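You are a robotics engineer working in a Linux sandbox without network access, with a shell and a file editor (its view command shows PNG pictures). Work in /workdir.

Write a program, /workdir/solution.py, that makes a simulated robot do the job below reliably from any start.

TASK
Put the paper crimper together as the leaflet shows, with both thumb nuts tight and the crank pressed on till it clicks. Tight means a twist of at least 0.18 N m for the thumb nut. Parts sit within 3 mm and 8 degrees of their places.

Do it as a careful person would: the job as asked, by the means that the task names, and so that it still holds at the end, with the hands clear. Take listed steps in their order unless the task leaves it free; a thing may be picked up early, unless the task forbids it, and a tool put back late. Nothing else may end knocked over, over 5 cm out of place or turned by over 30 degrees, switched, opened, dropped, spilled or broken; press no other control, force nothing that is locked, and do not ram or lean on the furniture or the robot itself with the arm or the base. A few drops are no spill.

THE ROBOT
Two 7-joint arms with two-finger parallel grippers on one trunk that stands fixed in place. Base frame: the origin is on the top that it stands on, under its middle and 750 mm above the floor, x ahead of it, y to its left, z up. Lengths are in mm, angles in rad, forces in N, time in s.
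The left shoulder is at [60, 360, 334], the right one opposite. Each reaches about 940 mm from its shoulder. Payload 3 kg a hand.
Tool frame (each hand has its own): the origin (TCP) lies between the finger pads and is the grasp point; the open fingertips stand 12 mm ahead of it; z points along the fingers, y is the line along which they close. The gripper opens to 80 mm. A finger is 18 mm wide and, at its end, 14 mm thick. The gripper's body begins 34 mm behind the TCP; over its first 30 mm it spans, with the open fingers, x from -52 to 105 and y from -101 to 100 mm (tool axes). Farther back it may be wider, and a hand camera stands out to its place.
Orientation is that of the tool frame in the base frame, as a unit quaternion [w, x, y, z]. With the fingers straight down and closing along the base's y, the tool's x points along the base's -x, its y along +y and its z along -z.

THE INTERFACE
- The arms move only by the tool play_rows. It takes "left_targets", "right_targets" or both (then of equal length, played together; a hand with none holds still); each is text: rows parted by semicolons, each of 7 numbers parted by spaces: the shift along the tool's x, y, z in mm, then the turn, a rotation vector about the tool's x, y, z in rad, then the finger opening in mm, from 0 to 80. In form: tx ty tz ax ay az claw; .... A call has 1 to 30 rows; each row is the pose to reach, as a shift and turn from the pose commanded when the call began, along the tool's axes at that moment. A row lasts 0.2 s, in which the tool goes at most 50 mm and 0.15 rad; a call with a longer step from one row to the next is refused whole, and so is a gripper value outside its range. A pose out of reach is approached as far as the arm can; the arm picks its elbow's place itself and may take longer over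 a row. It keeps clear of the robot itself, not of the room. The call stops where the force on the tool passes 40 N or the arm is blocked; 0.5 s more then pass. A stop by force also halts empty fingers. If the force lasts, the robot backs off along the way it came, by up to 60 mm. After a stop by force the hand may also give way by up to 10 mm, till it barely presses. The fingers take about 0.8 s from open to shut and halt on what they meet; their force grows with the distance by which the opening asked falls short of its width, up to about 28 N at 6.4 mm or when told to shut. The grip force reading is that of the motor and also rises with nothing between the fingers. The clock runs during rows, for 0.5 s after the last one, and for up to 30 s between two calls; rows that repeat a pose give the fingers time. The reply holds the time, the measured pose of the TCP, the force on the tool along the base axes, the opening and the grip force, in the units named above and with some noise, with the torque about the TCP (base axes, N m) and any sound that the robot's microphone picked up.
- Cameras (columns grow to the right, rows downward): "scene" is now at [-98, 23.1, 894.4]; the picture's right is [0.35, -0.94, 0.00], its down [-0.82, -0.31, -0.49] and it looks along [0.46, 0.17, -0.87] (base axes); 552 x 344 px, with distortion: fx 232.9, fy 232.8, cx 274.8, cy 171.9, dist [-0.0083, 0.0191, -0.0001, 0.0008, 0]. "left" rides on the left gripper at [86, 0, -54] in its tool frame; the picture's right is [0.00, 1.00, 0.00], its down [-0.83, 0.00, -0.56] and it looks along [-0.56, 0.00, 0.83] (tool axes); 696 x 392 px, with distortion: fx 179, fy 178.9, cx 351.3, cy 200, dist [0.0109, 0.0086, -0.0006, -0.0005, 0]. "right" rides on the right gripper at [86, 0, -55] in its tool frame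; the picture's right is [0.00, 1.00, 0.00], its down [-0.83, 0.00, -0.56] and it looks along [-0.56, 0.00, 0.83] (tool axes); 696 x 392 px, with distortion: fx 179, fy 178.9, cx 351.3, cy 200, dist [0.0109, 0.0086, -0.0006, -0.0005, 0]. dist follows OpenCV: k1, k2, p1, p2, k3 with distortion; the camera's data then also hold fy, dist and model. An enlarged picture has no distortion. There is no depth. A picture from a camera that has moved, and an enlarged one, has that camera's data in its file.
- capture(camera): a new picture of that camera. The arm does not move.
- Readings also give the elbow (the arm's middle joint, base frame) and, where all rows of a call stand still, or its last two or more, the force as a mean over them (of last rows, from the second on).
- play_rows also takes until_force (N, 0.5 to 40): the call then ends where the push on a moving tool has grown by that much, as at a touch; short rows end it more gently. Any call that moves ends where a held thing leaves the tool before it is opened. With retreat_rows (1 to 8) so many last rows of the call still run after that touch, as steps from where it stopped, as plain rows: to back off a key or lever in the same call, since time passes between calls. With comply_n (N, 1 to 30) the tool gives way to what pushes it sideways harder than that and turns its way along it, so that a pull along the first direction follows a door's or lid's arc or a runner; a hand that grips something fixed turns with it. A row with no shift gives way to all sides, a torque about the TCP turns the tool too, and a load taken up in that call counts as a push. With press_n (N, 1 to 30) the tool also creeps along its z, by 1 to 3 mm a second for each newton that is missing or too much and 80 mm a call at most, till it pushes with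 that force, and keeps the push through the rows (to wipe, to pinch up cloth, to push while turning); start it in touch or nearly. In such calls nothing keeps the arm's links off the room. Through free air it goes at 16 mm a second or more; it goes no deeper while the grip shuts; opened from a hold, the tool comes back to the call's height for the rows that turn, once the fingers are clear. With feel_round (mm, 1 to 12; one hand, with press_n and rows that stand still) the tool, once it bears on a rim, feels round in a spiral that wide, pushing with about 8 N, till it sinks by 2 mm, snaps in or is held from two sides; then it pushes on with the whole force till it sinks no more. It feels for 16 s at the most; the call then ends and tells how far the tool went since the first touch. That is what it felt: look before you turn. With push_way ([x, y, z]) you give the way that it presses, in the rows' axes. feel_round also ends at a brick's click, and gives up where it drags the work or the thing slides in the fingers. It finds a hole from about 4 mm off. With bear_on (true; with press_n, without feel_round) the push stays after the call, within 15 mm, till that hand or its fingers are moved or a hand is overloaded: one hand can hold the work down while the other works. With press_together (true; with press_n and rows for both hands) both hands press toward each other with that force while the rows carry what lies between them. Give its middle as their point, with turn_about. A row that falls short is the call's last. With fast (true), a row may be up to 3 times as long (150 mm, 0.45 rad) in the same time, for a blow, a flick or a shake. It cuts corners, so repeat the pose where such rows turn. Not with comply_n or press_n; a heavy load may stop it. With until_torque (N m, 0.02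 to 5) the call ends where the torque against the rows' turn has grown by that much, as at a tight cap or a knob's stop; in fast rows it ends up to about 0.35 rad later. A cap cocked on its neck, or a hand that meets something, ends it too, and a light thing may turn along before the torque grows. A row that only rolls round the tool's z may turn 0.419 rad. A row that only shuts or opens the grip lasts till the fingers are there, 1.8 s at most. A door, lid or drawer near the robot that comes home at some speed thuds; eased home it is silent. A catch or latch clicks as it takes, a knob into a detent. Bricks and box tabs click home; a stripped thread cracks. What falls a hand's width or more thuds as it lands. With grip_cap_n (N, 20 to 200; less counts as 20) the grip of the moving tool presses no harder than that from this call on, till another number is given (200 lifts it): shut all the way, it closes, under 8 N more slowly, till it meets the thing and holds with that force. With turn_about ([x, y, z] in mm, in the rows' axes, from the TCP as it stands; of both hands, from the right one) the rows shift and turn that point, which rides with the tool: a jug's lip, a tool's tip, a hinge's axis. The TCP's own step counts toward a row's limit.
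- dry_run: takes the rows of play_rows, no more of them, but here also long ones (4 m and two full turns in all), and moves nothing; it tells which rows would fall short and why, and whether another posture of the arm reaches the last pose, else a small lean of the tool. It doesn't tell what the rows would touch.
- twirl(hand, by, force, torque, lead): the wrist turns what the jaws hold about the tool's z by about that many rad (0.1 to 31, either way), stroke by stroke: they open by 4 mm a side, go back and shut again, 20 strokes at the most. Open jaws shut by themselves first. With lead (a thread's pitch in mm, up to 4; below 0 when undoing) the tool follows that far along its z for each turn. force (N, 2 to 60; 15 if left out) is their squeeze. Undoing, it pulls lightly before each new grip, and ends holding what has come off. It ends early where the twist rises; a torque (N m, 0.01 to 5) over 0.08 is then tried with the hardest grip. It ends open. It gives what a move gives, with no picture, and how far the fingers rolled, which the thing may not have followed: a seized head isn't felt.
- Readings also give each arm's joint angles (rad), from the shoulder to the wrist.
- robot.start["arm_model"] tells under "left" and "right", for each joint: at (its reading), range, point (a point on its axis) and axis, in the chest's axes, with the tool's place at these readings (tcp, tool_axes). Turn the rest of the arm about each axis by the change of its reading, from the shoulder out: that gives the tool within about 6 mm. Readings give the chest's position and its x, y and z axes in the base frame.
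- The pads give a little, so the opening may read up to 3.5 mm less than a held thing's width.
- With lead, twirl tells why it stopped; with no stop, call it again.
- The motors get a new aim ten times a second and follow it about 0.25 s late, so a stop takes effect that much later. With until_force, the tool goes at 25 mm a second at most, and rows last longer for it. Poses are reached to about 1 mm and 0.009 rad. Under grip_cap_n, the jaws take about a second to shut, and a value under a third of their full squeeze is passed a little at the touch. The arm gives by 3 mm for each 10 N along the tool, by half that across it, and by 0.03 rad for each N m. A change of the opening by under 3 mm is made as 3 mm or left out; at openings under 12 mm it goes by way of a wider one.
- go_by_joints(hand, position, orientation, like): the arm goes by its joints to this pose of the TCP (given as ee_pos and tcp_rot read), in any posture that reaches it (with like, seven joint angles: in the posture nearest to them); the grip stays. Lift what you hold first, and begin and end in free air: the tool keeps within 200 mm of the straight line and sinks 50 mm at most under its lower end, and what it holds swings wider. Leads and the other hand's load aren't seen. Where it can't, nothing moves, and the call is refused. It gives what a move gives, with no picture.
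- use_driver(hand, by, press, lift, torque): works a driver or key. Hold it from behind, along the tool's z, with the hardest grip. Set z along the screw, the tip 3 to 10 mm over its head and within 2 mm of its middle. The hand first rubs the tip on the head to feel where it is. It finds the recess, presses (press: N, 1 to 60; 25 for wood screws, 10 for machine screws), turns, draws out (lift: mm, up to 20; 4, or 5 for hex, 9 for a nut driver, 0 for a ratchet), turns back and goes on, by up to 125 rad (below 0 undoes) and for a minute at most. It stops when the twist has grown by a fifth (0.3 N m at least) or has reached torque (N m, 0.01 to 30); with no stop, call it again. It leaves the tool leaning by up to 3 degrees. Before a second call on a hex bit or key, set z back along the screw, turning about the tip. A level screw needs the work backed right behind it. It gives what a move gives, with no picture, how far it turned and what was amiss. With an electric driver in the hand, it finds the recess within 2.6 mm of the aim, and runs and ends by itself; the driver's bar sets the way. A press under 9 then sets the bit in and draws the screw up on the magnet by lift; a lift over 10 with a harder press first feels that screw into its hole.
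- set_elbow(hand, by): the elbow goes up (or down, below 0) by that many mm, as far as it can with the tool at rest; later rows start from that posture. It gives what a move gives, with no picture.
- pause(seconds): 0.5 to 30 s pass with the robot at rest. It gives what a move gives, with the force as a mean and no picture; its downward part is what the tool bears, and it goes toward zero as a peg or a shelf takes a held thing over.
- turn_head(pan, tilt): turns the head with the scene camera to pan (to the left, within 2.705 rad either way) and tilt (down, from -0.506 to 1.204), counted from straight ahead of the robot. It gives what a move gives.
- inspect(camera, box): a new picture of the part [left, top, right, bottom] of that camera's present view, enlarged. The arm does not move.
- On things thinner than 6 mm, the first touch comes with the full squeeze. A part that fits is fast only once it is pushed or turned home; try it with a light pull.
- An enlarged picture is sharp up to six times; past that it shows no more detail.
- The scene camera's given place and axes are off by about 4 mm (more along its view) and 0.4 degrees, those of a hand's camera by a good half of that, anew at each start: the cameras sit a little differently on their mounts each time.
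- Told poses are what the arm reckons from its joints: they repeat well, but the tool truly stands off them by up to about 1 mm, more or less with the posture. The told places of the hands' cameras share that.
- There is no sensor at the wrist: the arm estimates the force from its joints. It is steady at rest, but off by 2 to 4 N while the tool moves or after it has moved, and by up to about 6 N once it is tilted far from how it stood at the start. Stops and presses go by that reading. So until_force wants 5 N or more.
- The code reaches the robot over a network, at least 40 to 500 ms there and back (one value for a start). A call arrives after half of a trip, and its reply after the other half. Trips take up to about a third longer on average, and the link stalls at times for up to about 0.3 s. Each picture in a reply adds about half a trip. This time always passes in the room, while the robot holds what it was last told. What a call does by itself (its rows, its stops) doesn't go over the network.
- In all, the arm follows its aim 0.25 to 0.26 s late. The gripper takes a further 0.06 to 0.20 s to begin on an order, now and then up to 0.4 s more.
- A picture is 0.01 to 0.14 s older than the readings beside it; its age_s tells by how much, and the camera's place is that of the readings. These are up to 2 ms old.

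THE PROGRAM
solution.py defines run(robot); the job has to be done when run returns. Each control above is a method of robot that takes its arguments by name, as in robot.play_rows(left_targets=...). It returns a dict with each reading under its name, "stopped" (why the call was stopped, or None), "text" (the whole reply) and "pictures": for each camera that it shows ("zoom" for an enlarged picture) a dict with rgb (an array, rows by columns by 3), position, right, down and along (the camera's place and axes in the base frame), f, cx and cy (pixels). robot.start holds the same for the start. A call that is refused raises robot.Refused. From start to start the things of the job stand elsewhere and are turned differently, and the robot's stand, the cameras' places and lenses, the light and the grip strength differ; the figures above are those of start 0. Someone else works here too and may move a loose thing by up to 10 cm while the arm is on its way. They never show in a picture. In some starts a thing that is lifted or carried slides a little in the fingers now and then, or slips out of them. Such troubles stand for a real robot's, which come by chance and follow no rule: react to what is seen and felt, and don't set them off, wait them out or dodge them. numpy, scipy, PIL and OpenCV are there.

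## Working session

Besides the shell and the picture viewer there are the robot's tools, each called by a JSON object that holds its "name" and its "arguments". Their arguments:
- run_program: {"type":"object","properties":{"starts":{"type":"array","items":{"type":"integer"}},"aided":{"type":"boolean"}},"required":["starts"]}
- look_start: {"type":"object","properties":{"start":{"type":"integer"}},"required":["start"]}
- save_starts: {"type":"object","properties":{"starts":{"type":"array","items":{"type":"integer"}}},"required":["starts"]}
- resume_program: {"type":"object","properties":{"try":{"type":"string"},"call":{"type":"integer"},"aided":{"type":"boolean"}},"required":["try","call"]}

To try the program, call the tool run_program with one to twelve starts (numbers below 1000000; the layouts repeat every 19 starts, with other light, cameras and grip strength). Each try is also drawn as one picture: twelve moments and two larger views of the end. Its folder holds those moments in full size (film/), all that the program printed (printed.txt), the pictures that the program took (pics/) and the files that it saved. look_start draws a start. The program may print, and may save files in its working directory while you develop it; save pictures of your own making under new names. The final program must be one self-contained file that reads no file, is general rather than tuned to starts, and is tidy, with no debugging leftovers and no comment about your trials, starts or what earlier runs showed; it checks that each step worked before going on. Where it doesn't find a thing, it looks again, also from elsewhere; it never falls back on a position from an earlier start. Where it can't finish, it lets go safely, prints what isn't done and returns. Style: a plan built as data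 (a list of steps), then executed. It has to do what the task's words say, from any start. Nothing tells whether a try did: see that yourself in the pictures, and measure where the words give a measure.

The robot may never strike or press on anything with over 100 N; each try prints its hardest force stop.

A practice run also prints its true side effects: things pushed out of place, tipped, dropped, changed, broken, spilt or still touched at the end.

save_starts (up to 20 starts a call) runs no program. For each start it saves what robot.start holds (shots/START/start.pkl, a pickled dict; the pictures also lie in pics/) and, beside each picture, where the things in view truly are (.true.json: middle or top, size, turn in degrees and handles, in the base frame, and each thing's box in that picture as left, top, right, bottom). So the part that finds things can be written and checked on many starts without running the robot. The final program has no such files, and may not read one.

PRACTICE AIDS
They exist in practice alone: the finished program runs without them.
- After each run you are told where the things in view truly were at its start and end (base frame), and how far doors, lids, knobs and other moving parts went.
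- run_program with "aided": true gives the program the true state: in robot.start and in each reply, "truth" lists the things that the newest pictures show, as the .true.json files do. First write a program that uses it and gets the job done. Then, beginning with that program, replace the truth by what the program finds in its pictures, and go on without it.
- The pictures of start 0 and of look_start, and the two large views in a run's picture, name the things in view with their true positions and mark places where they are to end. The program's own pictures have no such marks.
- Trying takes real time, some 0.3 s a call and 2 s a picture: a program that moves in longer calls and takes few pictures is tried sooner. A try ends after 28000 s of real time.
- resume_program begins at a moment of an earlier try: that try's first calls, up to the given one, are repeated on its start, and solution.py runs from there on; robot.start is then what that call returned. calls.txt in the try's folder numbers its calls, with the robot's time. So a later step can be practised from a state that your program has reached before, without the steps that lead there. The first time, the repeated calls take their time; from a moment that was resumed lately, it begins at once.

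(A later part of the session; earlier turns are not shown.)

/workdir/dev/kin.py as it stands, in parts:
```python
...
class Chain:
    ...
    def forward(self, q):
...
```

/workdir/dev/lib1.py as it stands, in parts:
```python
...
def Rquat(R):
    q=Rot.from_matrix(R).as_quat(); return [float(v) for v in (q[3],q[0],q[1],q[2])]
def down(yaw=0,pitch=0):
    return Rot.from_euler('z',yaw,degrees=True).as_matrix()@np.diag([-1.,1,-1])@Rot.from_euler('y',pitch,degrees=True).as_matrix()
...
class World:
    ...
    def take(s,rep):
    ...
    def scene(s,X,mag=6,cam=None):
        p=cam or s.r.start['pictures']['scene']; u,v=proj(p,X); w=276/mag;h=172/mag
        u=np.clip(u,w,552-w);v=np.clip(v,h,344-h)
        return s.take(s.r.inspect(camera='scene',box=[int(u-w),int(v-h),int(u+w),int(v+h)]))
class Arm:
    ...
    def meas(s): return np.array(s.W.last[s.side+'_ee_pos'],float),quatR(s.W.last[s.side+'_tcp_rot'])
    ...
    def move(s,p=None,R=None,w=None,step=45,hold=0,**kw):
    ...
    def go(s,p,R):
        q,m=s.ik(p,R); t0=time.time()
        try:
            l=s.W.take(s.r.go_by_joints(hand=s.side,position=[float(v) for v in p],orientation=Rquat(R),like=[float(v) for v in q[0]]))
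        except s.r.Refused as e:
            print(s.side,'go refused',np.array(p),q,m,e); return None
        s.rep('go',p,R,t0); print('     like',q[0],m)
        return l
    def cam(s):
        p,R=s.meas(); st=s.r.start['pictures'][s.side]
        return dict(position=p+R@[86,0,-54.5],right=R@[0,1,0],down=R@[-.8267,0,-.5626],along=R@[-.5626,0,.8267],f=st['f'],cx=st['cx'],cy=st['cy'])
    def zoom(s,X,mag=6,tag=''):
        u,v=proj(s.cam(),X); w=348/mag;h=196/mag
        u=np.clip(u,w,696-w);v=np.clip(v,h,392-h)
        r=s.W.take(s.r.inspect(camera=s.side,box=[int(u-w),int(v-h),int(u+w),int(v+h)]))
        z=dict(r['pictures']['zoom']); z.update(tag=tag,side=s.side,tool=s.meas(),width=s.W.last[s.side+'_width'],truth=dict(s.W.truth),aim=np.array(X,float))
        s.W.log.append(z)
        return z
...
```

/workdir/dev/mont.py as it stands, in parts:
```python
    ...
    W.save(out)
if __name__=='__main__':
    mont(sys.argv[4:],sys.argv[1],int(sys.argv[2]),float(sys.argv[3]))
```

```bash
cd /workdir; cat > dev/show.py <<'EOF'
import sys,pickle
from PIL import Image
import numpy as np
def grid(ims,out,cols=3,scale=1.0):
    ims=[Image.fromarray(i) for i in ims]
    if scale!=1: ims=[i.resize((int(i.width*scale),int(i.height*scale)),Image.LANCZOS) for i in ims]
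    w=max(i.width for i in ims);h=max(i.height for i in ims)
    rows=(len(ims)+cols-1)//cols
    W=Image.new('RGB',(w*cols,h*rows))
    for k,i in enumerate(ims): W.paste(i,((k%cols)*w,(k//cols)*h))
    W.save(out)
EOF
python3 -c "
import sys;sys.path.insert(0,'dev')
from show import *
L=pickle.load(open('runs/005_start2/log.pkl','rb'))
print([(i,z['tag']) for i,z in enumerate(L)])
grid([L[i]['rgb'] for i in (4,5,6,1,2,3)],'dev/m1.png',3,0.9)
grid([z['rgb'] for z in L if z['tag'][:4] in ('spac','thum','cran','driv')],'dev/m2.png',3,0.7)
"
```

```text
[(0, 'full'), (1, 'tile'), (2, 'tile'), (3, 'tile'), (4, 'tile'), (5, 'tile'), (6, 'tile'), (7, 'base'), (8, 'basez'), (9, 'base'), (10, 'base'), (11, 'idler roller'), (12, 'idler roller'), (13, 'drive roller'), (14, 'drive roller'), (15, 'bridge plate'), (16, 'bridge plate'), (17, 'base'), (18, 'basez'), (19, 'base'), (20, 'base'), (21, 'spacer sleeve0'), (22, 'spacer sleeve0'), (23, 'spacer sleeve1'), (24, 'spacer sleeve1'), (25, 'thumb nut0'), (26, 'thumb nut0'), (27, 'thumb nut1'), (28, 'thumb nut1'), (29, 'crank'), (30, 'crank')]
```

View /workdir/dev/m1.png

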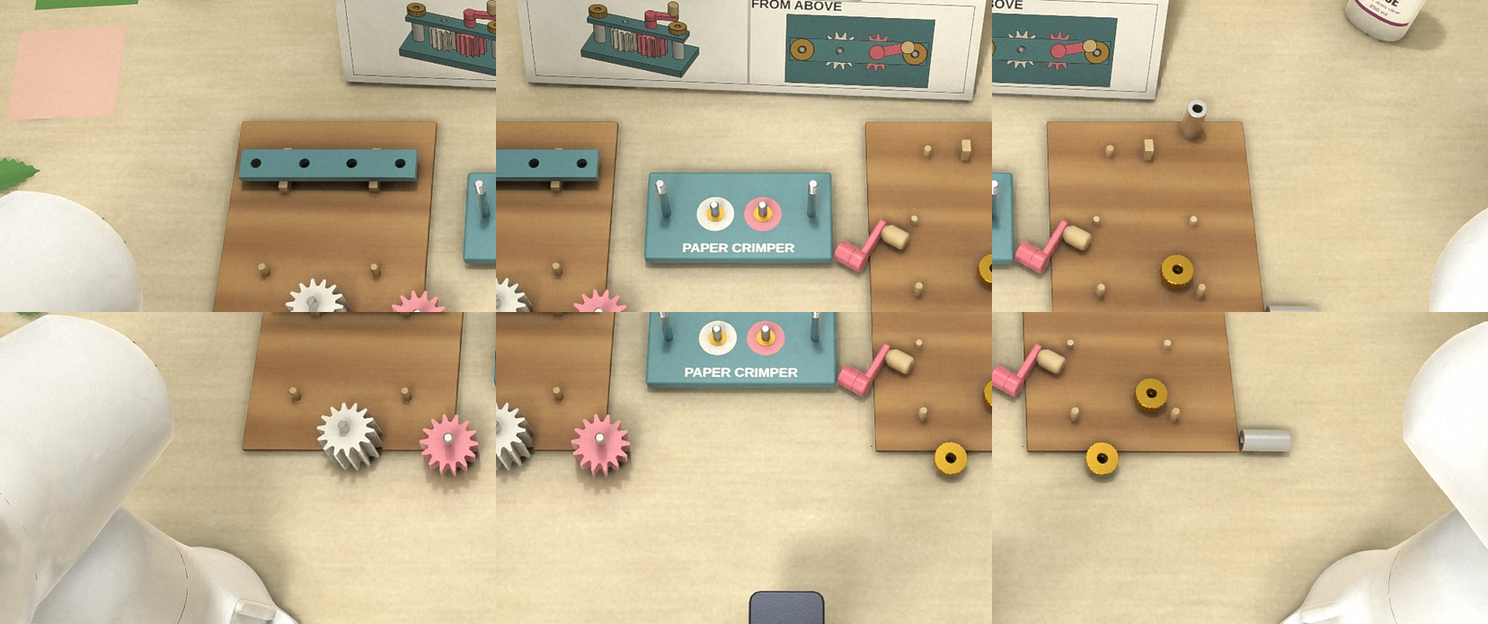

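View /workdir/dev/m2.png

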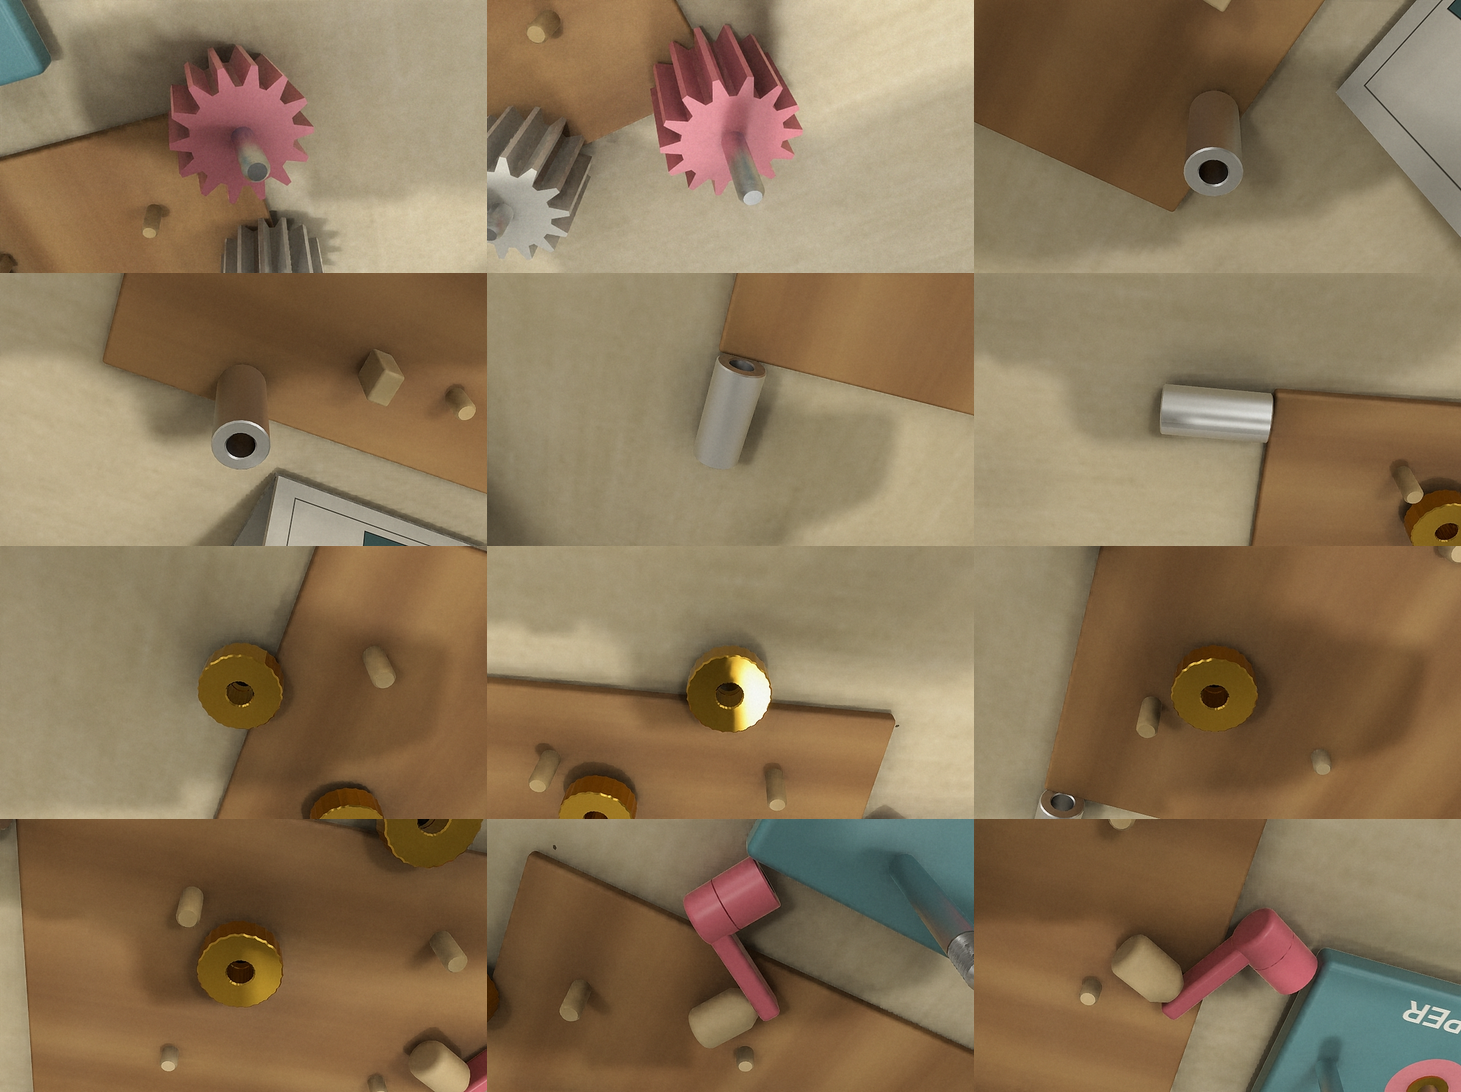

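```bash
cd /workdir; cat dev/kin.py dev/lib1.py > solution.py; cat >> solution.py <<'EOF'
def run(robot):
    import re
    W=World(robot); L=Arm(W,'left');R=Arm(W,'right')
    for a in (L,R):
        p,_=a.meas(); a.move([p[0],p[1],max(p[2],340)])
    def goq(a,q):
        p,Rm,_,_=a.chain.forward(np.array([q],float))
        try: W.take(robot.go_by_joints(hand=a.side,position=p[0].tolist(),orientation=Rquat(Rm[0]),like=q))
        except robot.Refused as e: print('refused',e)
        print('PARK',p[0],a.q,W.last['clock'])
    def probe(a):
        for al in (10,30,50):
          out=[]
          for dy in (-60,-20,20,60):
            u=np.array([np.cos(np.radians(al)),np.sin(np.radians(al)),0])
            p0,R0=a.meas(); s=np.array([60,-360,20])+330*u; tg=np.array([60,-360,20])+100*u
            rv=Rot.from_matrix(R0.T@down(-80+dy)).as_rotvec()
            t=robot.dry_run(**{a.side+'_targets':'%f %f %f %f %f %f 40; %f %f %f %f %f %f 40'%(*(R0.T@(s-p0)),*rv,*(R0.T@(tg-p0)),*rv)})['text'].split('\n')[0]
            m=re.search(r'row (\d): (.*?); short by ([\d.]+)',t)
            out.append((m.group(1),m.group(2)[-9:],100+float(m.group(3))) if m else t)
          print('  az',al,out)
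    goq(R,[-.87,-.6,0,2.42,0,1.32,0])
    L.go([340,-100,250],down(-70))
    L.move([340,-100,120],down(-70))
    probe(L)
    for q in ([-1.57,-.6,0,2.42,0,1.32,0],[-2.5,-.6,0,2.42,0,1.32,0],[0,-1.2,0,2.2,0,1.6,0],[0.5,-1.2,0,2.0,0,1.6,0]):
        goq(R,q); probe(L)
EOF
```

```text
(no output)
```

{"name": "run_program", "arguments": {"starts": [2], "aided": true}}

```text
start 2: the program ran to its end; ended at 37 s after 69 calls; force stops 0; side effects: none; picture: runs/006_start2/film.png
truly, at the start (base frame, mm): crimper base middle [315.0, 40.0, 38.0], turned -90.0 degrees; idler roller middle [220.0, 238.0, 30.0], turned -16.0 degrees; drive roller middle [210.0, 153.0, 36.0], turned -115.0 degrees; spacer sleeve middle [405.0, -205.0, 26.0], turned 18.0 degrees; spacer sleeve middle [224.0, -276.0, 8.0], turned 179.0 degrees; bridge plate middle [360.0, 245.0, 22.0], turned -90.0 degrees; thumb nut middle [206.0, -137.0, 8.0], turned 139.0 degrees; thumb nut middle [262.0, -181.0, 13.0], turned -47.0 degrees; crank middle [285.0, -77.0, 12.0], turned -32.0 degrees; glue nozzle middle [530.0, -395.0, 169.0], turned to 120.0 degrees (shut 0.0, open 120.0); glue bottle collar middle [530.0, -395.0, 150.0], turned -128.0 degrees; glue bottle middle [530.0, -395.0, 78.0], turned -128.0 degrees; crimper leaflet middle [544.0, 30.0, 133.0], turned -93.0 degrees; narrow three-petal cone middle [650.0, -360.0, 27.0], its own corners [[624.0, -332.0, 2.0], [638.0, -398.0, 2.0], [675.0, -388.0, 2.0], [680.0, -333.0, 1.0]], 67% lying open; wide three-petal cone middle [650.0, -460.0, 18.0], its own corners [[614.0, -426.0, 16.0], [622.0, -500.0, 9.0], [641.0, -500.0, 30.0], [675.0, -454.0, 3.0]], 52% lying open; flattened three-petal cone middle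 [650.0, -260.0, 12.0], its own corners [[642.0, -239.0, 1.0], [615.0, -288.0, 0.0], [701.0, -304.0, 5.0], [647.0, -239.0, 3.0]], 64% lying open
truly, at the end (base frame, mm): crimper base middle [315.0, 40.0, 38.0], turned -90.0 degrees; idler roller middle [220.0, 238.0, 30.0], turned -16.0 degrees; drive roller middle [210.0, 153.0, 36.0], turned -115.0 degrees; spacer sleeve middle [405.0, -205.0, 26.0], turned 18.0 degrees; spacer sleeve middle [224.0, -276.0, 8.0], turned 179.0 degrees; bridge plate middle [360.0, 245.0, 22.0], turned -90.0 degrees; thumb nut middle [206.0, -137.0, 8.0], turned 139.0 degrees; thumb nut middle [262.0, -181.0, 13.0], turned -47.0 degrees; crank middle [285.0, -77.0, 12.0], turned -32.0 degrees; fittings board middle [315.0, -165.0, 12.0], turned -90.0 degrees; crimper leaflet middle [544.0, 30.0, 133.0], turned -93.0 degrees; glue bottle collar middle [530.0, -395.0, 150.0], turned -128.0 degrees; glue nozzle middle [530.0, -395.0, 169.0], turned to 120.0 degrees (shut 0.0, open 120.0); glue bottle middle [530.0, -395.0, 78.0], turned -128.0 degrees; roller board middle [315.0, 245.0, 11.0], turned -90.0 degrees; flattened three-petal cone middle [650.0, -260.0, 12.0], its own corners [[642.0, -239.0, 1.0], [615.0, -288.0, 0.0], [701.0, -304.0, 5.0], [647.0, -239.0, 3.0]], 64% lying open
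truly, parts that move: glue nozzle turns from 0 (shut) to 120 (open) degrees: 120 at the start, 120 to 120 on the way, 120 at the end; sixty second key slides from 0 (shut) to 2 (open) mm: -0 at the start, -0 to -0 on the way, -0 at the end; thirty second key slides from 0 (shut) to 2 (open) mm: -0 at the start, -0 to -0 on the way, -0 at the end
 [0.12, -0.03, -0.12] w 79.9 0.0 q [ 0.94  0.07  0.09  2.21 -0.01  0.86 -0.19] t 7.0 4.4  
     like [ 1.02  0.07  0.01  2.21 -0.    0.86 -0.2 ] [0.83]
left move [ 340. -100.  120.] err [-0.2  0.4  1.1] [-0.09  0.07 -0.05] F [-0.5, -1.7, 0.5] T [0.32, -0.05, -0.15] w 79.9 0.1 q [ 1.02  0.31  0.    2.27  0.    0.56 -0.2 ] t 8.5 3.3  
  az 10 [('2', "ot's body", 153.0), ('2', "ot's body", 201.0), ('2', 'other arm', 203.0), ('2', "ot's body", 198.0)]
  az 30 [('2', "ot's body", 159.0), ('2', "ot's body", 179.0), ('2', "ot's body", 208.0), ('2', "ot's body", 173.0)]
  az 50 [('2', 'other arm', 163.0), ('2', 'other arm', 163.0), ('2', "ot's body", 202.0), ('2', "ot's body", 202.0)]
PARK [  60.06 -730.73  419.74] [-1.52 -0.6  -0.04  2.42 -0.02  1.32  0.02] 15.2
  az 10 [('2', 'other arm', 166.0), ('2', "ot's body", 199.0), ('2', "ot's body", 198.0), ('2', "ot's body", 195.0)]
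  az 30 [('2', "ot's body", 159.0), ('2', "ot's body", 179.0), ('2', "ot's body", 208.0), ('2', "ot's body", 173.0)]
  az 50 [('2', "ot's body", 159.0), ('2', "ot's body", 158.0), ('2', "ot's body", 202.0), ('2', "ot's body", 202.0)]
PARK [-237.01 -581.82  419.74] [-2.43 -0.6  -0.06  2.42 -0.03  1.32  0.03] 22.1
  az 10 [('2', 'other arm', 168.0), ('2', "ot's body", 201.0), ('2', "ot's body", 198.0), ('2', 'other arm', 196.0)]
  az 30 [('2', "ot's body", 159.0), ('2', "ot's body", 179.0), ('2', "ot's body", 208.0), ('2', "ot's body", 173.0)]
  az 50 [('2', "ot's body", 159.0), ('2', "ot's body", 157.0), ('2', "ot's body", 202.0), ('2', "ot's body", 202.0)]
refused it found no way there; nothing moved
PARK [ 255.94 -360.35  670.25] [-2.43 -0.6  -0.06  2.42 -0.03  1.32  0.03] 22.1
  az 10 [('2', 'other arm', 168.0), ('2', "ot's body", 201.0), ('2', "ot's body", 198.0), ('2', 'other arm', 196.0)]
  az 30 [('2', "ot's body", 159.0), ('2', "ot's body", 179.0), ('2', "ot's body", 208.0), ('2', "ot's body", 173.0)]
  az 50 [('2', "ot's body", 159.0), ('2', "ot's body", 157.0), ('2', "ot's body", 202.0), ('2', "ot's body", 202.0)]
refused it found no way there; nothing moved
PARK [ 198.67 -284.57  758.88] [-2.43 -0.6  -0.06  2.42 -0.03  1.32  0.03] 22.1
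  az 10 [('2', 'other arm', 168.0), ('2', "ot's body", 201.0), ('2', "ot's body", 198.0), ('2', 'other arm', 196.0)]
  az 30 [('2', "ot's body", 159.0), ('2', "ot's body", 179.0), ('2', "ot's body", 208.0), ('2', "ot's body", 173.0)]
  az 50 [('2', "ot's body", 159.0), ('2', "ot's body", 157.0), ('2', "ot's body", 202.0), ('2', "ot's body", 202.0)]
```

```bash
cd /workdir; cat dev/kin.py dev/lib1.py > solution.py; cat >> solution.py <<'EOF'
def run(robot):
    W=World(robot); L=Arm(W,'left');R=Arm(W,'right')
    import builtins
    out=open('moves.txt','w')
    def quiet(*a): builtins.print(*a,file=out)
    globals()['print']=quiet
    for a in (L,R):
        p,_=a.meas(); a.move([p[0],p[1],max(p[2],340)])
    def goq(a,q):
        p,Rm,_,_=a.chain.forward(np.array([q],float))
        try: W.take(robot.go_by_joints(hand=a.side,position=p[0].tolist(),orientation=Rquat(Rm[0]),like=q))
        except robot.Refused as e: builtins.print('refused',a.side,q,e)
    def park(a):
        goq(a,[-.9,-.6,0,2.42,0,1.32,0]); goq(a,[-2.3,-.6,0,2.42,0,1.32,0])
    park(L);park(R)
    W.take(robot.turn_head(pan=0.0,tilt=1.15))
    rep=W.take(robot.capture(camera='scene')); cam=rep['pictures']['scene']
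    W.log.append(dict(cam,tag='full',side='scene',truth=dict(W.truth)))
    for x in (200,380):
        for y in (320,30,-260):
            z=dict(W.scene([x,y,0],1230/cam['f'],cam)['pictures']['zoom']); z.update(tag='tile',side='scene',truth=dict(W.truth)); W.log.append(z)
    T=dict(W.truth)
    B=T['crimper base']; b=np.array(B['centre']); b[2]=12
    for a,names in ((R,['idler roller','drive roller','bridge plate']),(L,['spacer sleeve0','spacer sleeve1','thumb nut0','thumb nut1','crank'])):
        az0=60 if a is R else -60
        goq(a,[-.6,-.6,0,2.42,0,1.32,0])
        a.go([b[0],b[1],250],down(az0))
        y0=90 if a is R else -90
        a.move([b[0],b[1],120],down(y0))
        a.zoom(b,2.2,'base')
        a.move(None,down(0)); a.zoom(b,2.6,'base')
        a.move(None,down(-y0*.67)); a.zoom(b,2.2,'base')
        for n in names:
            c=np.array(T[n]['centre'])
            h=max(100,c[2]+90)
            sh=np.array([60,-360 if a is R else 360])
            az=np.degrees(np.arctan2(*(c[:2]-sh)[::-1]))
            a.move([c[0],c[1],h],down(az))
            mag=2.2 if 'bridge' in n else 4
            a.zoom(c,mag,n)
            a.move(None,down(az+(60 if a is R else -60))); a.zoom(c,mag,n)
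        p,_=a.meas(); a.move([300,p[1]*.5,350],down(az0))
        if a is R: park(a)
    for z in W.log: z['truth']=T
    pickle.dump(W.log,open('log.pkl','wb'))
    out.close()
EOF
```

```text
(no output)
```

{"name": "run_program", "arguments": {"starts": [8,9,16], "aided": true}}

```text
start 8: the program ran to its end; ended at 104 s after 66 calls; force stops 0; side effects: none; picture: runs/007_start8/film.png
truly, at the start (base frame, mm): crimper base middle [314.0, -6.0, 38.0], turned -85.0 degrees; idler roller middle [206.0, 295.0, 28.0], turned 94.0 degrees; drive roller middle [305.0, 140.0, 38.0], turned -172.0 degrees; spacer sleeve middle [271.0, -146.0, 26.0], turned -31.0 degrees; spacer sleeve middle [371.0, -266.0, 26.0], turned -105.0 degrees; bridge plate middle [360.0, 195.0, 22.0], turned -90.0 degrees; thumb nut middle [279.0, -302.0, 11.0], turned 8.0 degrees; thumb nut middle [347.0, -123.0, 13.0], turned -101.0 degrees; crank middle [321.0, -202.0, 15.0], turned -35.0 degrees; glue nozzle middle [530.0, -445.0, 169.0], turned to 120.0 degrees (shut 0.0, open 120.0); glue bottle collar middle [530.0, -445.0, 150.0], turned -128.0 degrees; crimper leaflet middle [534.0, 17.0, 133.0], turned -91.0 degrees; glue bottle middle [530.0, -445.0, 78.0], turned -128.0 degrees; fittings board middle [308.0, -205.0, 12.0], turned -87.0 degrees; thirty second key middle [257.0, -659.0, 99.0], slid to -0.0 (shut 0.0, open 2.0); narrow three-petal cone middle [650.0, -410.0, 27.0], its own corners [[624.0, -382.0, 2.0], [638.0, -448.0, 2.0], [675.0, -438.0, 2.0], [680.0, -383.0, 1.0]], 67% lying open
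truly, at the end (base frame, mm): crimper base middle [314.0, -6.0, 38.0], turned -85.0 degrees; idler roller middle [206.0, 295.0, 28.0], turned 94.0 degrees; drive roller middle [305.0, 140.0, 38.0], turned -172.0 degrees; spacer sleeve middle [271.0, -146.0, 26.0], turned -31.0 degrees; spacer sleeve middle [371.0, -266.0, 26.0], turned -105.0 degrees; bridge plate middle [360.0, 195.0, 22.0], turned -90.0 degrees; thumb nut middle [279.0, -302.0, 11.0], turned 8.0 degrees; thumb nut middle [347.0, -123.0, 13.0], turned -101.0 degrees; crank middle [321.0, -202.0, 15.0], turned -35.0 degrees; fittings board middle [308.0, -205.0, 12.0], turned -87.0 degrees; crimper leaflet middle [534.0, 17.0, 133.0], turned -91.0 degrees
truly, parts that move: glue nozzle turns from 0 (shut) to 120 (open) degrees: 120 at the start, 120 to 120 on the way, 120 at the end; thirty second key slides from 0 (shut) to 2 (open) mm: -0 at the start, -0 to -0 on the way, -0 at the end; sixty second key slides from 0 (shut) to 2 (open) mm: -0 at the start, -0 to -0 on the way, -0 at the end

start 9: the program ran to its end; ended at 91 s after 66 calls; force stops 0; side effects: none; picture: runs/007_start9/film.png
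truly, at the start (base frame, mm): crimper base middle [310.0, 44.0, 38.0], turned -91.0 degrees; idler roller middle [218.0, 345.0, 28.0], turned -171.0 degrees; drive roller middle [285.0, 231.0, 38.0], turned 6.0 degrees; spacer sleeve middle [193.0, -234.0, 8.0], turned -94.0 degrees; spacer sleeve middle [406.0, -95.0, 26.0], turned -176.0 degrees; bridge plate middle [360.0, 245.0, 22.0], turned -90.0 degrees; thumb nut middle [367.0, -264.0, 8.0], turned -34.0 degrees; thumb nut middle [297.0, -242.0, 13.0], turned -23.0 degrees; crank middle [297.0, -181.0, 15.0], turned -135.0 degrees; glue nozzle middle [530.0, -395.0, 169.0], turned to 120.0 degrees (shut 0.0, open 120.0); glue bottle collar middle [530.0, -395.0, 150.0], turned -128.0 degrees; glue bottle middle [530.0, -395.0, 78.0], turned -128.0 degrees; crimper leaflet middle [547.0, 52.0, 133.0], turned -85.0 degrees; narrow three-petal cone middle [650.0, -360.0, 27.0], its own corners [[624.0, -332.0, 2.0], [638.0, -398.0, 2.0], [675.0, -388.0, 2.0], [680.0, -333.0, 1.0]], 67% lying open; flattened three-petal cone middle [650.0, -260.0, 12.0], its own corners [[642.0, -239.0, 1.0], [615.0, -288.0, 0.0], [701.0, -304.0, 5.0], [647.0, -239.0, 3.0]], 64% lying open; fittings board middle [315.0, -165.0, 12.0], turned -90.0 degrees
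truly, at the end (base frame, mm): crimper base middle [310.0, 44.0, 38.0], turned -91.0 degrees; idler roller middle [218.0, 345.0, 28.0], turned -171.0 degrees; drive roller middle [285.0, 231.0, 38.0], turned 6.0 degrees; spacer sleeve middle [193.0, -234.0, 8.0], turned -94.0 degrees; spacer sleeve middle [406.0, -95.0, 26.0], turned -176.0 degrees; bridge plate middle [360.0, 245.0, 22.0], turned -90.0 degrees; thumb nut middle [367.0, -264.0, 8.0], turned -34.0 degrees; thumb nut middle [297.0, -242.0, 13.0], turned -23.0 degrees; crank middle [297.0, -181.0, 15.0], turned -135.0 degrees; fittings board middle [315.0, -165.0, 12.0], turned -90.0 degrees; crimper leaflet middle [547.0, 52.0, 133.0], turned -85.0 degrees; glue nozzle middle [530.0, -395.0, 169.0], turned to 120.0 degrees (shut 0.0, open 120.0); glue bottle collar middle [530.0, -395.0, 150.0], turned -128.0 degrees
truly, parts that move: glue nozzle turns from 0 (shut) to 120 (open) degrees: 120 at the start, 120 to 120 on the way, 120 at the end; sixty second key slides from 0 (shut) to 2 (open) mm: -0 at the start, -0 to -0 on the way, -0 at the end; thirty second key slides from 0 (shut) to 2 (open) mm: -0 at the start, -0 to -0 on the way, -0 at the end

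start 16: the program ran to its end; ended at 94 s after 66 calls; force stops 0; side effects: none; picture: runs/007_start16/film.png
truly, at the start (base frame, mm): crimper base middle [309.0, 96.0, 38.0], turned 84.0 degrees; idler roller middle [229.0, 381.0, 30.0], turned -24.0 degrees; drive roller middle [374.0, 359.0, 36.0], turned 163.0 degrees; spacer sleeve middle [263.0, -41.0, 26.0], turned 122.0 degrees; spacer sleeve middle [348.0, -151.0, 26.0], turned -163.0 degrees; bridge plate middle [310.0, 295.0, 22.0], turned -90.0 degrees; thumb nut middle [321.0, -204.0, 10.0], turned -54.0 degrees; thumb nut middle [273.0, -204.0, 10.0], turned 61.0 degrees; crank middle [287.0, -95.0, 15.0], turned 123.0 degrees; crimper leaflet middle [491.0, 100.0, 133.0], turned -92.0 degrees; glue nozzle middle [480.0, -345.0, 169.0], turned to 120.0 degrees (shut 0.0, open 120.0); glue bottle collar middle [480.0, -345.0, 150.0], turned -128.0 degrees; flattened three-petal cone middle [600.0, -210.0, 12.0], its own corners [[592.0, -189.0, 1.0], [565.0, -238.0, 0.0], [651.0, -254.0, 5.0], [597.0, -189.0, 3.0]], 64% lying open; narrow three-petal cone middle [600.0, -310.0, 27.0], its own corners [[574.0, -282.0, 2.0], [588.0, -348.0, 2.0], [625.0, -338.0, 2.0], [630.0, -283.0, 1.0]], 67% lying open; wide two-petal cone middle [710.0, -230.0, 11.0], its own corners [[680.0, -223.0, 23.0], [700.0, -257.0, 1.0], [711.0, -264.0, 15.0], [728.0, -215.0, 4.0]], 48% lying open; glue bottle middle [480.0, -345.0, 78.0], turned -128.0 degrees
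truly, at the end (base frame, mm): crimper base middle [309.0, 96.0, 38.0], turned 84.0 degrees; idler roller middle [229.0, 381.0, 30.0], turned -24.0 degrees; drive roller middle [374.0, 359.0, 36.0], turned 163.0 degrees; spacer sleeve middle [263.0, -41.0, 26.0], turned 122.0 degrees; spacer sleeve middle [348.0, -151.0, 26.0], turned -163.0 degrees; bridge plate middle [310.0, 295.0, 22.0], turned -90.0 degrees; thumb nut middle [321.0, -204.0, 10.0], turned -54.0 degrees; thumb nut middle [273.0, -204.0, 10.0], turned 61.0 degrees; crank middle [287.0, -95.0, 15.0], turned 123.0 degrees; fittings board middle [264.0, -108.0, 12.0], turned -90.0 degrees; crimper leaflet middle [491.0, 100.0, 133.0], turned -92.0 degrees; glue nozzle middle [480.0, -345.0, 169.0], turned to 120.0 degrees (shut 0.0, open 120.0); glue bottle collar middle [480.0, -345.0, 150.0], turned -128.0 degrees; art brush middle [-60.0, -590.0, 5.0], turned -90.0 degrees; glue bottle middle [480.0, -345.0, 78.0], turned -128.0 degrees
truly, parts that move: glue nozzle turns from 0 (shut) to 120 (open) degrees: 120 at the start, 120 to 120 on the way, 120 at the end
```

```bash
cd /workdir; ls runs; grep -n "refused\|reach\|block" runs/00[789]*/moves.txt | cut -c1-90,200-400
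```

```text
002_start1
003_start1
004_start1
005_start2
006_start2
007_start16
007_start8
007_start9
runs/007_start16/moves.txt:8:right move [229. 381. 120.] err [ 10.7 -45.1  -0.3] [  0.     t 32.3 5.8  ['right hand out of reach, approached as far as the arm can: row 16 (row 16: the arm would meet the other arm; short by 13.0 mm and 0.105 rad)']
runs/007_start8/moves.txt:8:right move [206. 295. 118.] err [  4.6 -17.4  -0.7] [-0.09 -0.t 35.9 6.8  ['right hand out of reach, approached as far as the arm can: row 18 (row 18: the arm would meet the other arm; short by 18.0 mm and 0.14 rad)']
runs/007_start9/moves.txt:8:right move [218. 345. 118.] err [  6.7 -25.4   0.3] [ -0.09  -28] t 31.8 5.6  ['right hand out of reach, approached as far as the arm can: row 17 (row 17: the arm would meet the other arm; short by 9.0 mm and 0.07 rad)']
runs/007_start9/moves.txt:9:right move [224.7 319.6 118.3] err [ 0.1 -0.1  0.2] [  0.     28] t 32.6 1.6  ['right hand out of reach, approached as far as the arm can: row 1 (row 1: the arm would meet the other arm; short by 0.0 mm and 0.14 rad)']
runs/007_start9/moves.txt:20:left move [ 193. -234.  100.] err [ 4.4 13.2 -0.2] [ 0.11 -0. t 67.5 5.3  ["left hand out of reach, approached as far as the arm can: row 18 (row 18: the arm would meet the robot's body; short by 14.0 mm and 0.105 rad)"]
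```

```bash
cd /workdir; cat > dev/vis0.py <<'EOF'
import numpy as np, cv2
from scipy.spatial.transform import Rotation as Rot
def pose(p=(0,0,0), R=np.eye(3)):
    T=np.eye(4); T[:3,:3]=R; T[:3,3]=p; return T
def twist(v): return pose(v[:3],Rot.from_rotvec(v[3:]).as_matrix())
def carry(T,X): return np.asarray(X,float)@T[:3,:3].T+T[:3,3]
inv=np.linalg.inv
def turn(ax,deg): return pose(R=Rot.from_euler(ax,deg,degrees=True).as_matrix())
class View:
    def __init__(s,pic,eye=np.eye(4)):
        s.told=pose(pic['position'],Rot.from_matrix(np.c_[pic['right'],pic['down'],pic['along']]).as_matrix())
        s.T=s.told@eye; s.f=pic['f']; s.c=np.array([pic['cx'],pic['cy']]); s.rgb=pic['rgb']
        lab=cv2.cvtColor(pic['rgb'].astype(np.float32)/255,cv2.COLOR_RGB2Lab)
        s.lab=cv2.GaussianBlur(lab,(0,0),0.9)*np.float32([1,1.3,1.3])
        s.size=np.array(s.rgb.shape[1::-1])
    def project(s,X):
        d=(X-s.T[:3,3])@s.T[:3,:3]
        return s.f*d[...,:2]/d[...,2:]+s.c
    def sample(s,img,uv):
        uv=uv.astype(np.float32)
        return cv2.remap(img,uv[...,0],uv[...,1],cv2.INTER_LINEAR,borderMode=cv2.BORDER_REPLICATE)
def ring(x,y,z,r,n=48):
    a=np.arange(n)*2*np.pi/n; c,s,o=np.cos(a),np.sin(a),np.zeros(n)
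    return np.c_[x+r*c,y+r*s,z+o,-s,c,o]
def line(a,b,n=10,m=0.08):
    a,b=np.array(a,float),np.array(b,float)
    t=np.linspace(m,1-m,n)[:,None]
    return np.c_[a+t*(b-a),np.tile((b-a)/np.linalg.norm(b-a),(n,1))]
def outline(pts,z,n,m=0.08):
    return np.vstack([line([*a,z],[*b,z],n,m) for a,b in zip(pts,np.roll(pts,-1,0))])
def rect(x0,x1,y0,y1): return np.array([[x0,y0],[x1,y0],[x1,y1],[x0,y1]],float)
class Model:
    def __init__(s,curves,cyls=(),boxes=(),sides=()):
        s.curves=np.vstack(curves); s.cyls=cyls; s.boxes=boxes; s.sides=sides
    def contour(s,c):
        out=[s.curves]
        for x,y,r,z0,z1,n in s.sides:
            d=c[:2]-(x,y); D=np.hypot(*d); a=np.arctan2(d[1],d[0]); b=np.arccos(min(r/D,1))
            for t in (a-b,a+b):
                px,py=x+r*np.cos(t),y+r*np.sin(t)
                out.append(line([px,py,z0],[px,py,z1],n))
        return np.vstack(out)
    def hides(s,c,X,eps=0.15):
        d=X-c; hid=np.zeros(len(X),bool); d=np.where(np.abs(d)<1e-9,1e-9,d)
        for x,y,r,z0,z1 in s.cyls:
            o=c[:2]-(x,y); A=(d[:,:2]**2).sum(1); B=d[:,:2]@o; disc=B*B-A*(o@o-(r-eps)**2)
            q=np.sqrt(np.maximum(disc,0)); ta,tb=(z0+eps-c[2])/d[:,2],(z1-eps-c[2])/d[:,2]
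            lo=np.maximum((-B-q)/A,np.minimum(ta,tb)); hi=np.minimum((-B+q)/A,np.maximum(ta,tb))
            hid|=(lo<hi)&(lo<1)&(hi>0)
        for b in s.boxes:
            ta,tb=(np.array(b[0::2])+eps-c)/d,(np.array(b[1::2])-eps-c)/d
            lo,hi=np.minimum(ta,tb).max(1),np.maximum(ta,tb).min(1)
            hid|=(lo<hi)&(lo<1)&(hi>0)
        return hid
def visible(view,model,T,others=()):
    cam=view.T[:3,3]; c=carry(inv(T),cam); P=model.contour(c)
    ok=~model.hides(c,P[:,:3]); X=carry(T,P[:,:3])
    for m,Tm in others:
        I=inv(Tm); ok&=~m.hides(carry(I,cam),carry(I,X),-1.0)
    uv=view.project(X); t=view.project(X+0.05*P[:,3:]@T[:3,:3].T)-uv
    n=np.c_[-t[:,1],t[:,0]]/np.maximum(np.hypot(*t.T),1e-9)[:,None]
    ok&=(uv>3).all(1)&(uv<view.size-4).all(1)
    return P[:,:3],uv,n,ok
def edges(view,uv,n,reach):
    k=int(np.ceil(reach))+2; s=np.arange(-k,k+1.)
    t=np.c_[n[:,1],-n[:,0]]
    prof=sum(view.sample(view.lab,uv[:,None]+s[None,:,None]*n[:,None]+o*t[:,None]) for o in (-1.2,0,1.2))/3
    g=np.linalg.norm(prof[:,2:]-prof[:,:-2],axis=2)/2; s=s[1:-1]
    peak=(g[:,1:-1]>=g[:,:-2])&(g[:,1:-1]>=g[:,2:])
    sc=peak*np.sqrt(g[:,1:-1])*np.exp(-0.5*(s[1:-1]/reach)**2*2)
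    i=sc.argmax(1)+1; r=np.arange(len(uv))
    a,b,c=g[r,i-1],g[r,i],g[r,i+1]
    off=s[i]+0.5*(a-c)/np.minimum(a-2*b+c,-1e-6)
    return off,b*(sc.max(1)>0)
def draw(view,model,T,img=None,others=(),col=(0,255,0),scale=1):
    img=cv2.resize(view.rgb,None,fx=scale,fy=scale,interpolation=cv2.INTER_CUBIC) if img is None else img
    P,uv,n,ok=visible(view,model,T,others)
    for u in uv[ok]: cv2.circle(img,tuple(int(round(v*16)) for v in (u+.5)*scale-.5),12,col,-1,cv2.LINE_AA,4)
    return img
EOF
cat > dev/measure.py <<'EOF'
import sys,pickle; sys.path.insert(0,'dev')
from vis0 import *
from show import grid
from scipy.optimize import least_squares
np.set_printoptions(precision=2,suppress=True,linewidth=200)
def bundle(items,x0,build,reaches=(3,2,1.2,.8,.5,.4),sig=None):
    """build(x)-> list of (camT, model, T) per item view"""
    x=np.array(x0,float); x00=x.copy()
    for rmm in reaches:
        data=[]
        for v,(C,m,T) in zip(items,build(x)):
            v.T=C; P,uv,n,ok=visible(v,m,T)
            sc=v.f/np.linalg.norm(T[:3,3]-C[:3,3])
            off,g=edges(v,uv,n,max(rmm*sc,1.5))
            w=ok*np.clip((g-.5)/2,0,1)
            data.append((uv+off[:,None]*n,n,w/sc))
        def res(x):
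            out=[]
            for v,(C,m,T),(tg,n,w) in zip(items,build(x),data):
                v.T=C; P=m.contour(carry(inv(T),C[:3,3]))[:,:3]
                out.append(((v.project(carry(T,P))-tg)*n).sum(1)*w)
            if sig is not None: out.append((x-x00)/sig*0.3)
            return np.concatenate(out)
        r=least_squares(res,x,loss='cauchy',f_scale=rmm/3,max_nfev=6,x_scale='jac'); x=r.x
    f=r.fun[r.fun!=0]
    return x,np.median(np.abs(f))
def basemodel(d):
    L,Wd,H,a,rd,rw,hw,zp,rp,b,zt,r=d
    cv=[outline(rect(-L,L,-Wd,Wd),H,20)]
    for s in(-1,1):
        cv+=[ring(s*a,0,H,rd),ring(s*a,0,H+hw,rw,24),ring(s*a,0,zp,rp,16),ring(s*b,0,zt,rp,16)]
    cyl=[(s*a,0,r,H,zp-1) for s in(-1,1)]+[(s*b,0,r,H,zt-1) for s in(-1,1)]
    return Model(cv,cyl,[(-L,L,-Wd,Wd,0,H)],[(x,y,r,z0+2,z1,8) for x,y,r,z0,z1 in cyl])
def tp(t,dz=0):
    return pose(t['centre'])@turn('z',t['yaw'])@pose([0,0,dz])
if __name__=='__main__':
  eyes={}
  for run in sys.argv[1:]:
    log=pickle.load(open(f'runs/{run}/log.pkl','rb'))
    for side in('right','left'):
        zs=[z for z in log if z['tag']in('base','basez') and z['side']==side]
        vs=[View(z) for z in zs]
        B=tp(zs[0]['truth']['crimper base']); B[2,3]=0
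        d0=np.array([82,42,12,21,16,7,1,30,3,63,75,4])
        def build(x):
            T=B@twist(np.r_[x[0],x[1],0,x[2:5]/100]); E=twist(np.r_[x[5:8],x[8:11]/100]); m=basemodel(x[11:])
            return [(v.told@E,m,T) for v in vs]
        sig=np.r_[1,1,.1,.1,1,[2]*3,[.3]*3,[1.]*12]; sig[11+2]=.01;sig[11+9]=1
        s1=sig.copy(); s1[11:]=.01
        x,e=bundle(vs,np.r_[np.zeros(11),d0],build,(5,3,2),s1)
        x,e=bundle(vs,x,build,(2,1.2,.8,.6),sig)
        print(run,side,'pose',x[:5],'eye',x[5:11],'dims',x[11:],'%.3f'%e)
        eyes[run,side]=x[5:11]
        ims=[]
        for v,(C,m,T) in zip(vs,build(x)): v.T=C; ims.append(draw(v,m,T))
  grid(ims,'dev/m1.png',2,1.0)
  pickle.dump(eyes,open('dev/eyes.pkl','wb'))
EOF
python3 dev/measure.py 007_start8 007_start9 007_start16 005_start2
```

```text
007_start8 right pose [ 0.49 -1.17 -0.53 -0.11  0.02] eye [-0.19 -1.21  7.02 -0.16 -0.04  0.85] dims [82.76 42.56 12.   21.48 16.87  8.16  0.59 29.87  3.78 59.57 75.45  4.06] 0.090
007_start8 left pose [-0.33 -0.8  -0.01 -0.1  -0.19] eye [-0.3  -1.62 -0.27 -0.67 -0.46 -0.35] dims [81.28 41.69 18.08 21.08 16.61  7.93  0.57 26.91  4.06 64.33 75.68  3.98] 0.069
007_start9 right pose [-0.61 -0.5  -0.03  0.01  0.33] eye [ -0.74  -2.87 -10.84  -0.52  -0.13   0.04] dims [89.1  45.8  10.03 23.12 18.25  8.66  0.63 30.67  3.29 70.57 74.79  4.35] 0.094
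007_start9 left pose [ 0.2   0.76  0.26 -0.28 -0.01] eye [ 0.57 -1.89  0.72 -0.38 -0.31 -0.2 ] dims [81.33 41.74 16.65 21.09 16.58  7.96  0.6  26.27  4.02 64.27 74.3   3.97] 0.092
007_start16 right pose [-0.72  0.87  0.16 -0.12 -0.82] eye [ 0.1  -2.3   3.6  -0.82  0.16  0.19] dims [81.68 41.93 11.99 21.16 16.64  8.    0.59 30.9   3.03 64.61 71.32  4.  ] 0.077
007_start16 left pose [-0.05  0.43  0.2   0.21  0.17] eye [ 0.12 -3.46  4.39 -0.56 -0.19 -0.13] dims [81.87 42.23 11.83 21.23 16.72  8.03  0.62 31.07  3.04 64.8  71.23  4.01] 0.068
005_start2 right pose [-0.62  0.72 -0.15  0.11 -0.09] eye [ 1.01 -2.03  5.54 -0.49 -0.17 -0.22] dims [81.32 41.83 11.99 21.1  16.58  8.01  0.56 31.24  2.94 64.32 71.13  3.99] 0.098
005_start2 left pose [-0.39  0.69 -0.04 -0.07 -1.55] eye [ 3.15 -0.58  2.44  0.03 -0.98  1.32] dims [80.16 41.16 17.66 20.78 16.3   7.93  0.57 28.77  3.98 63.32 74.47  3.9 ] 0.071
```

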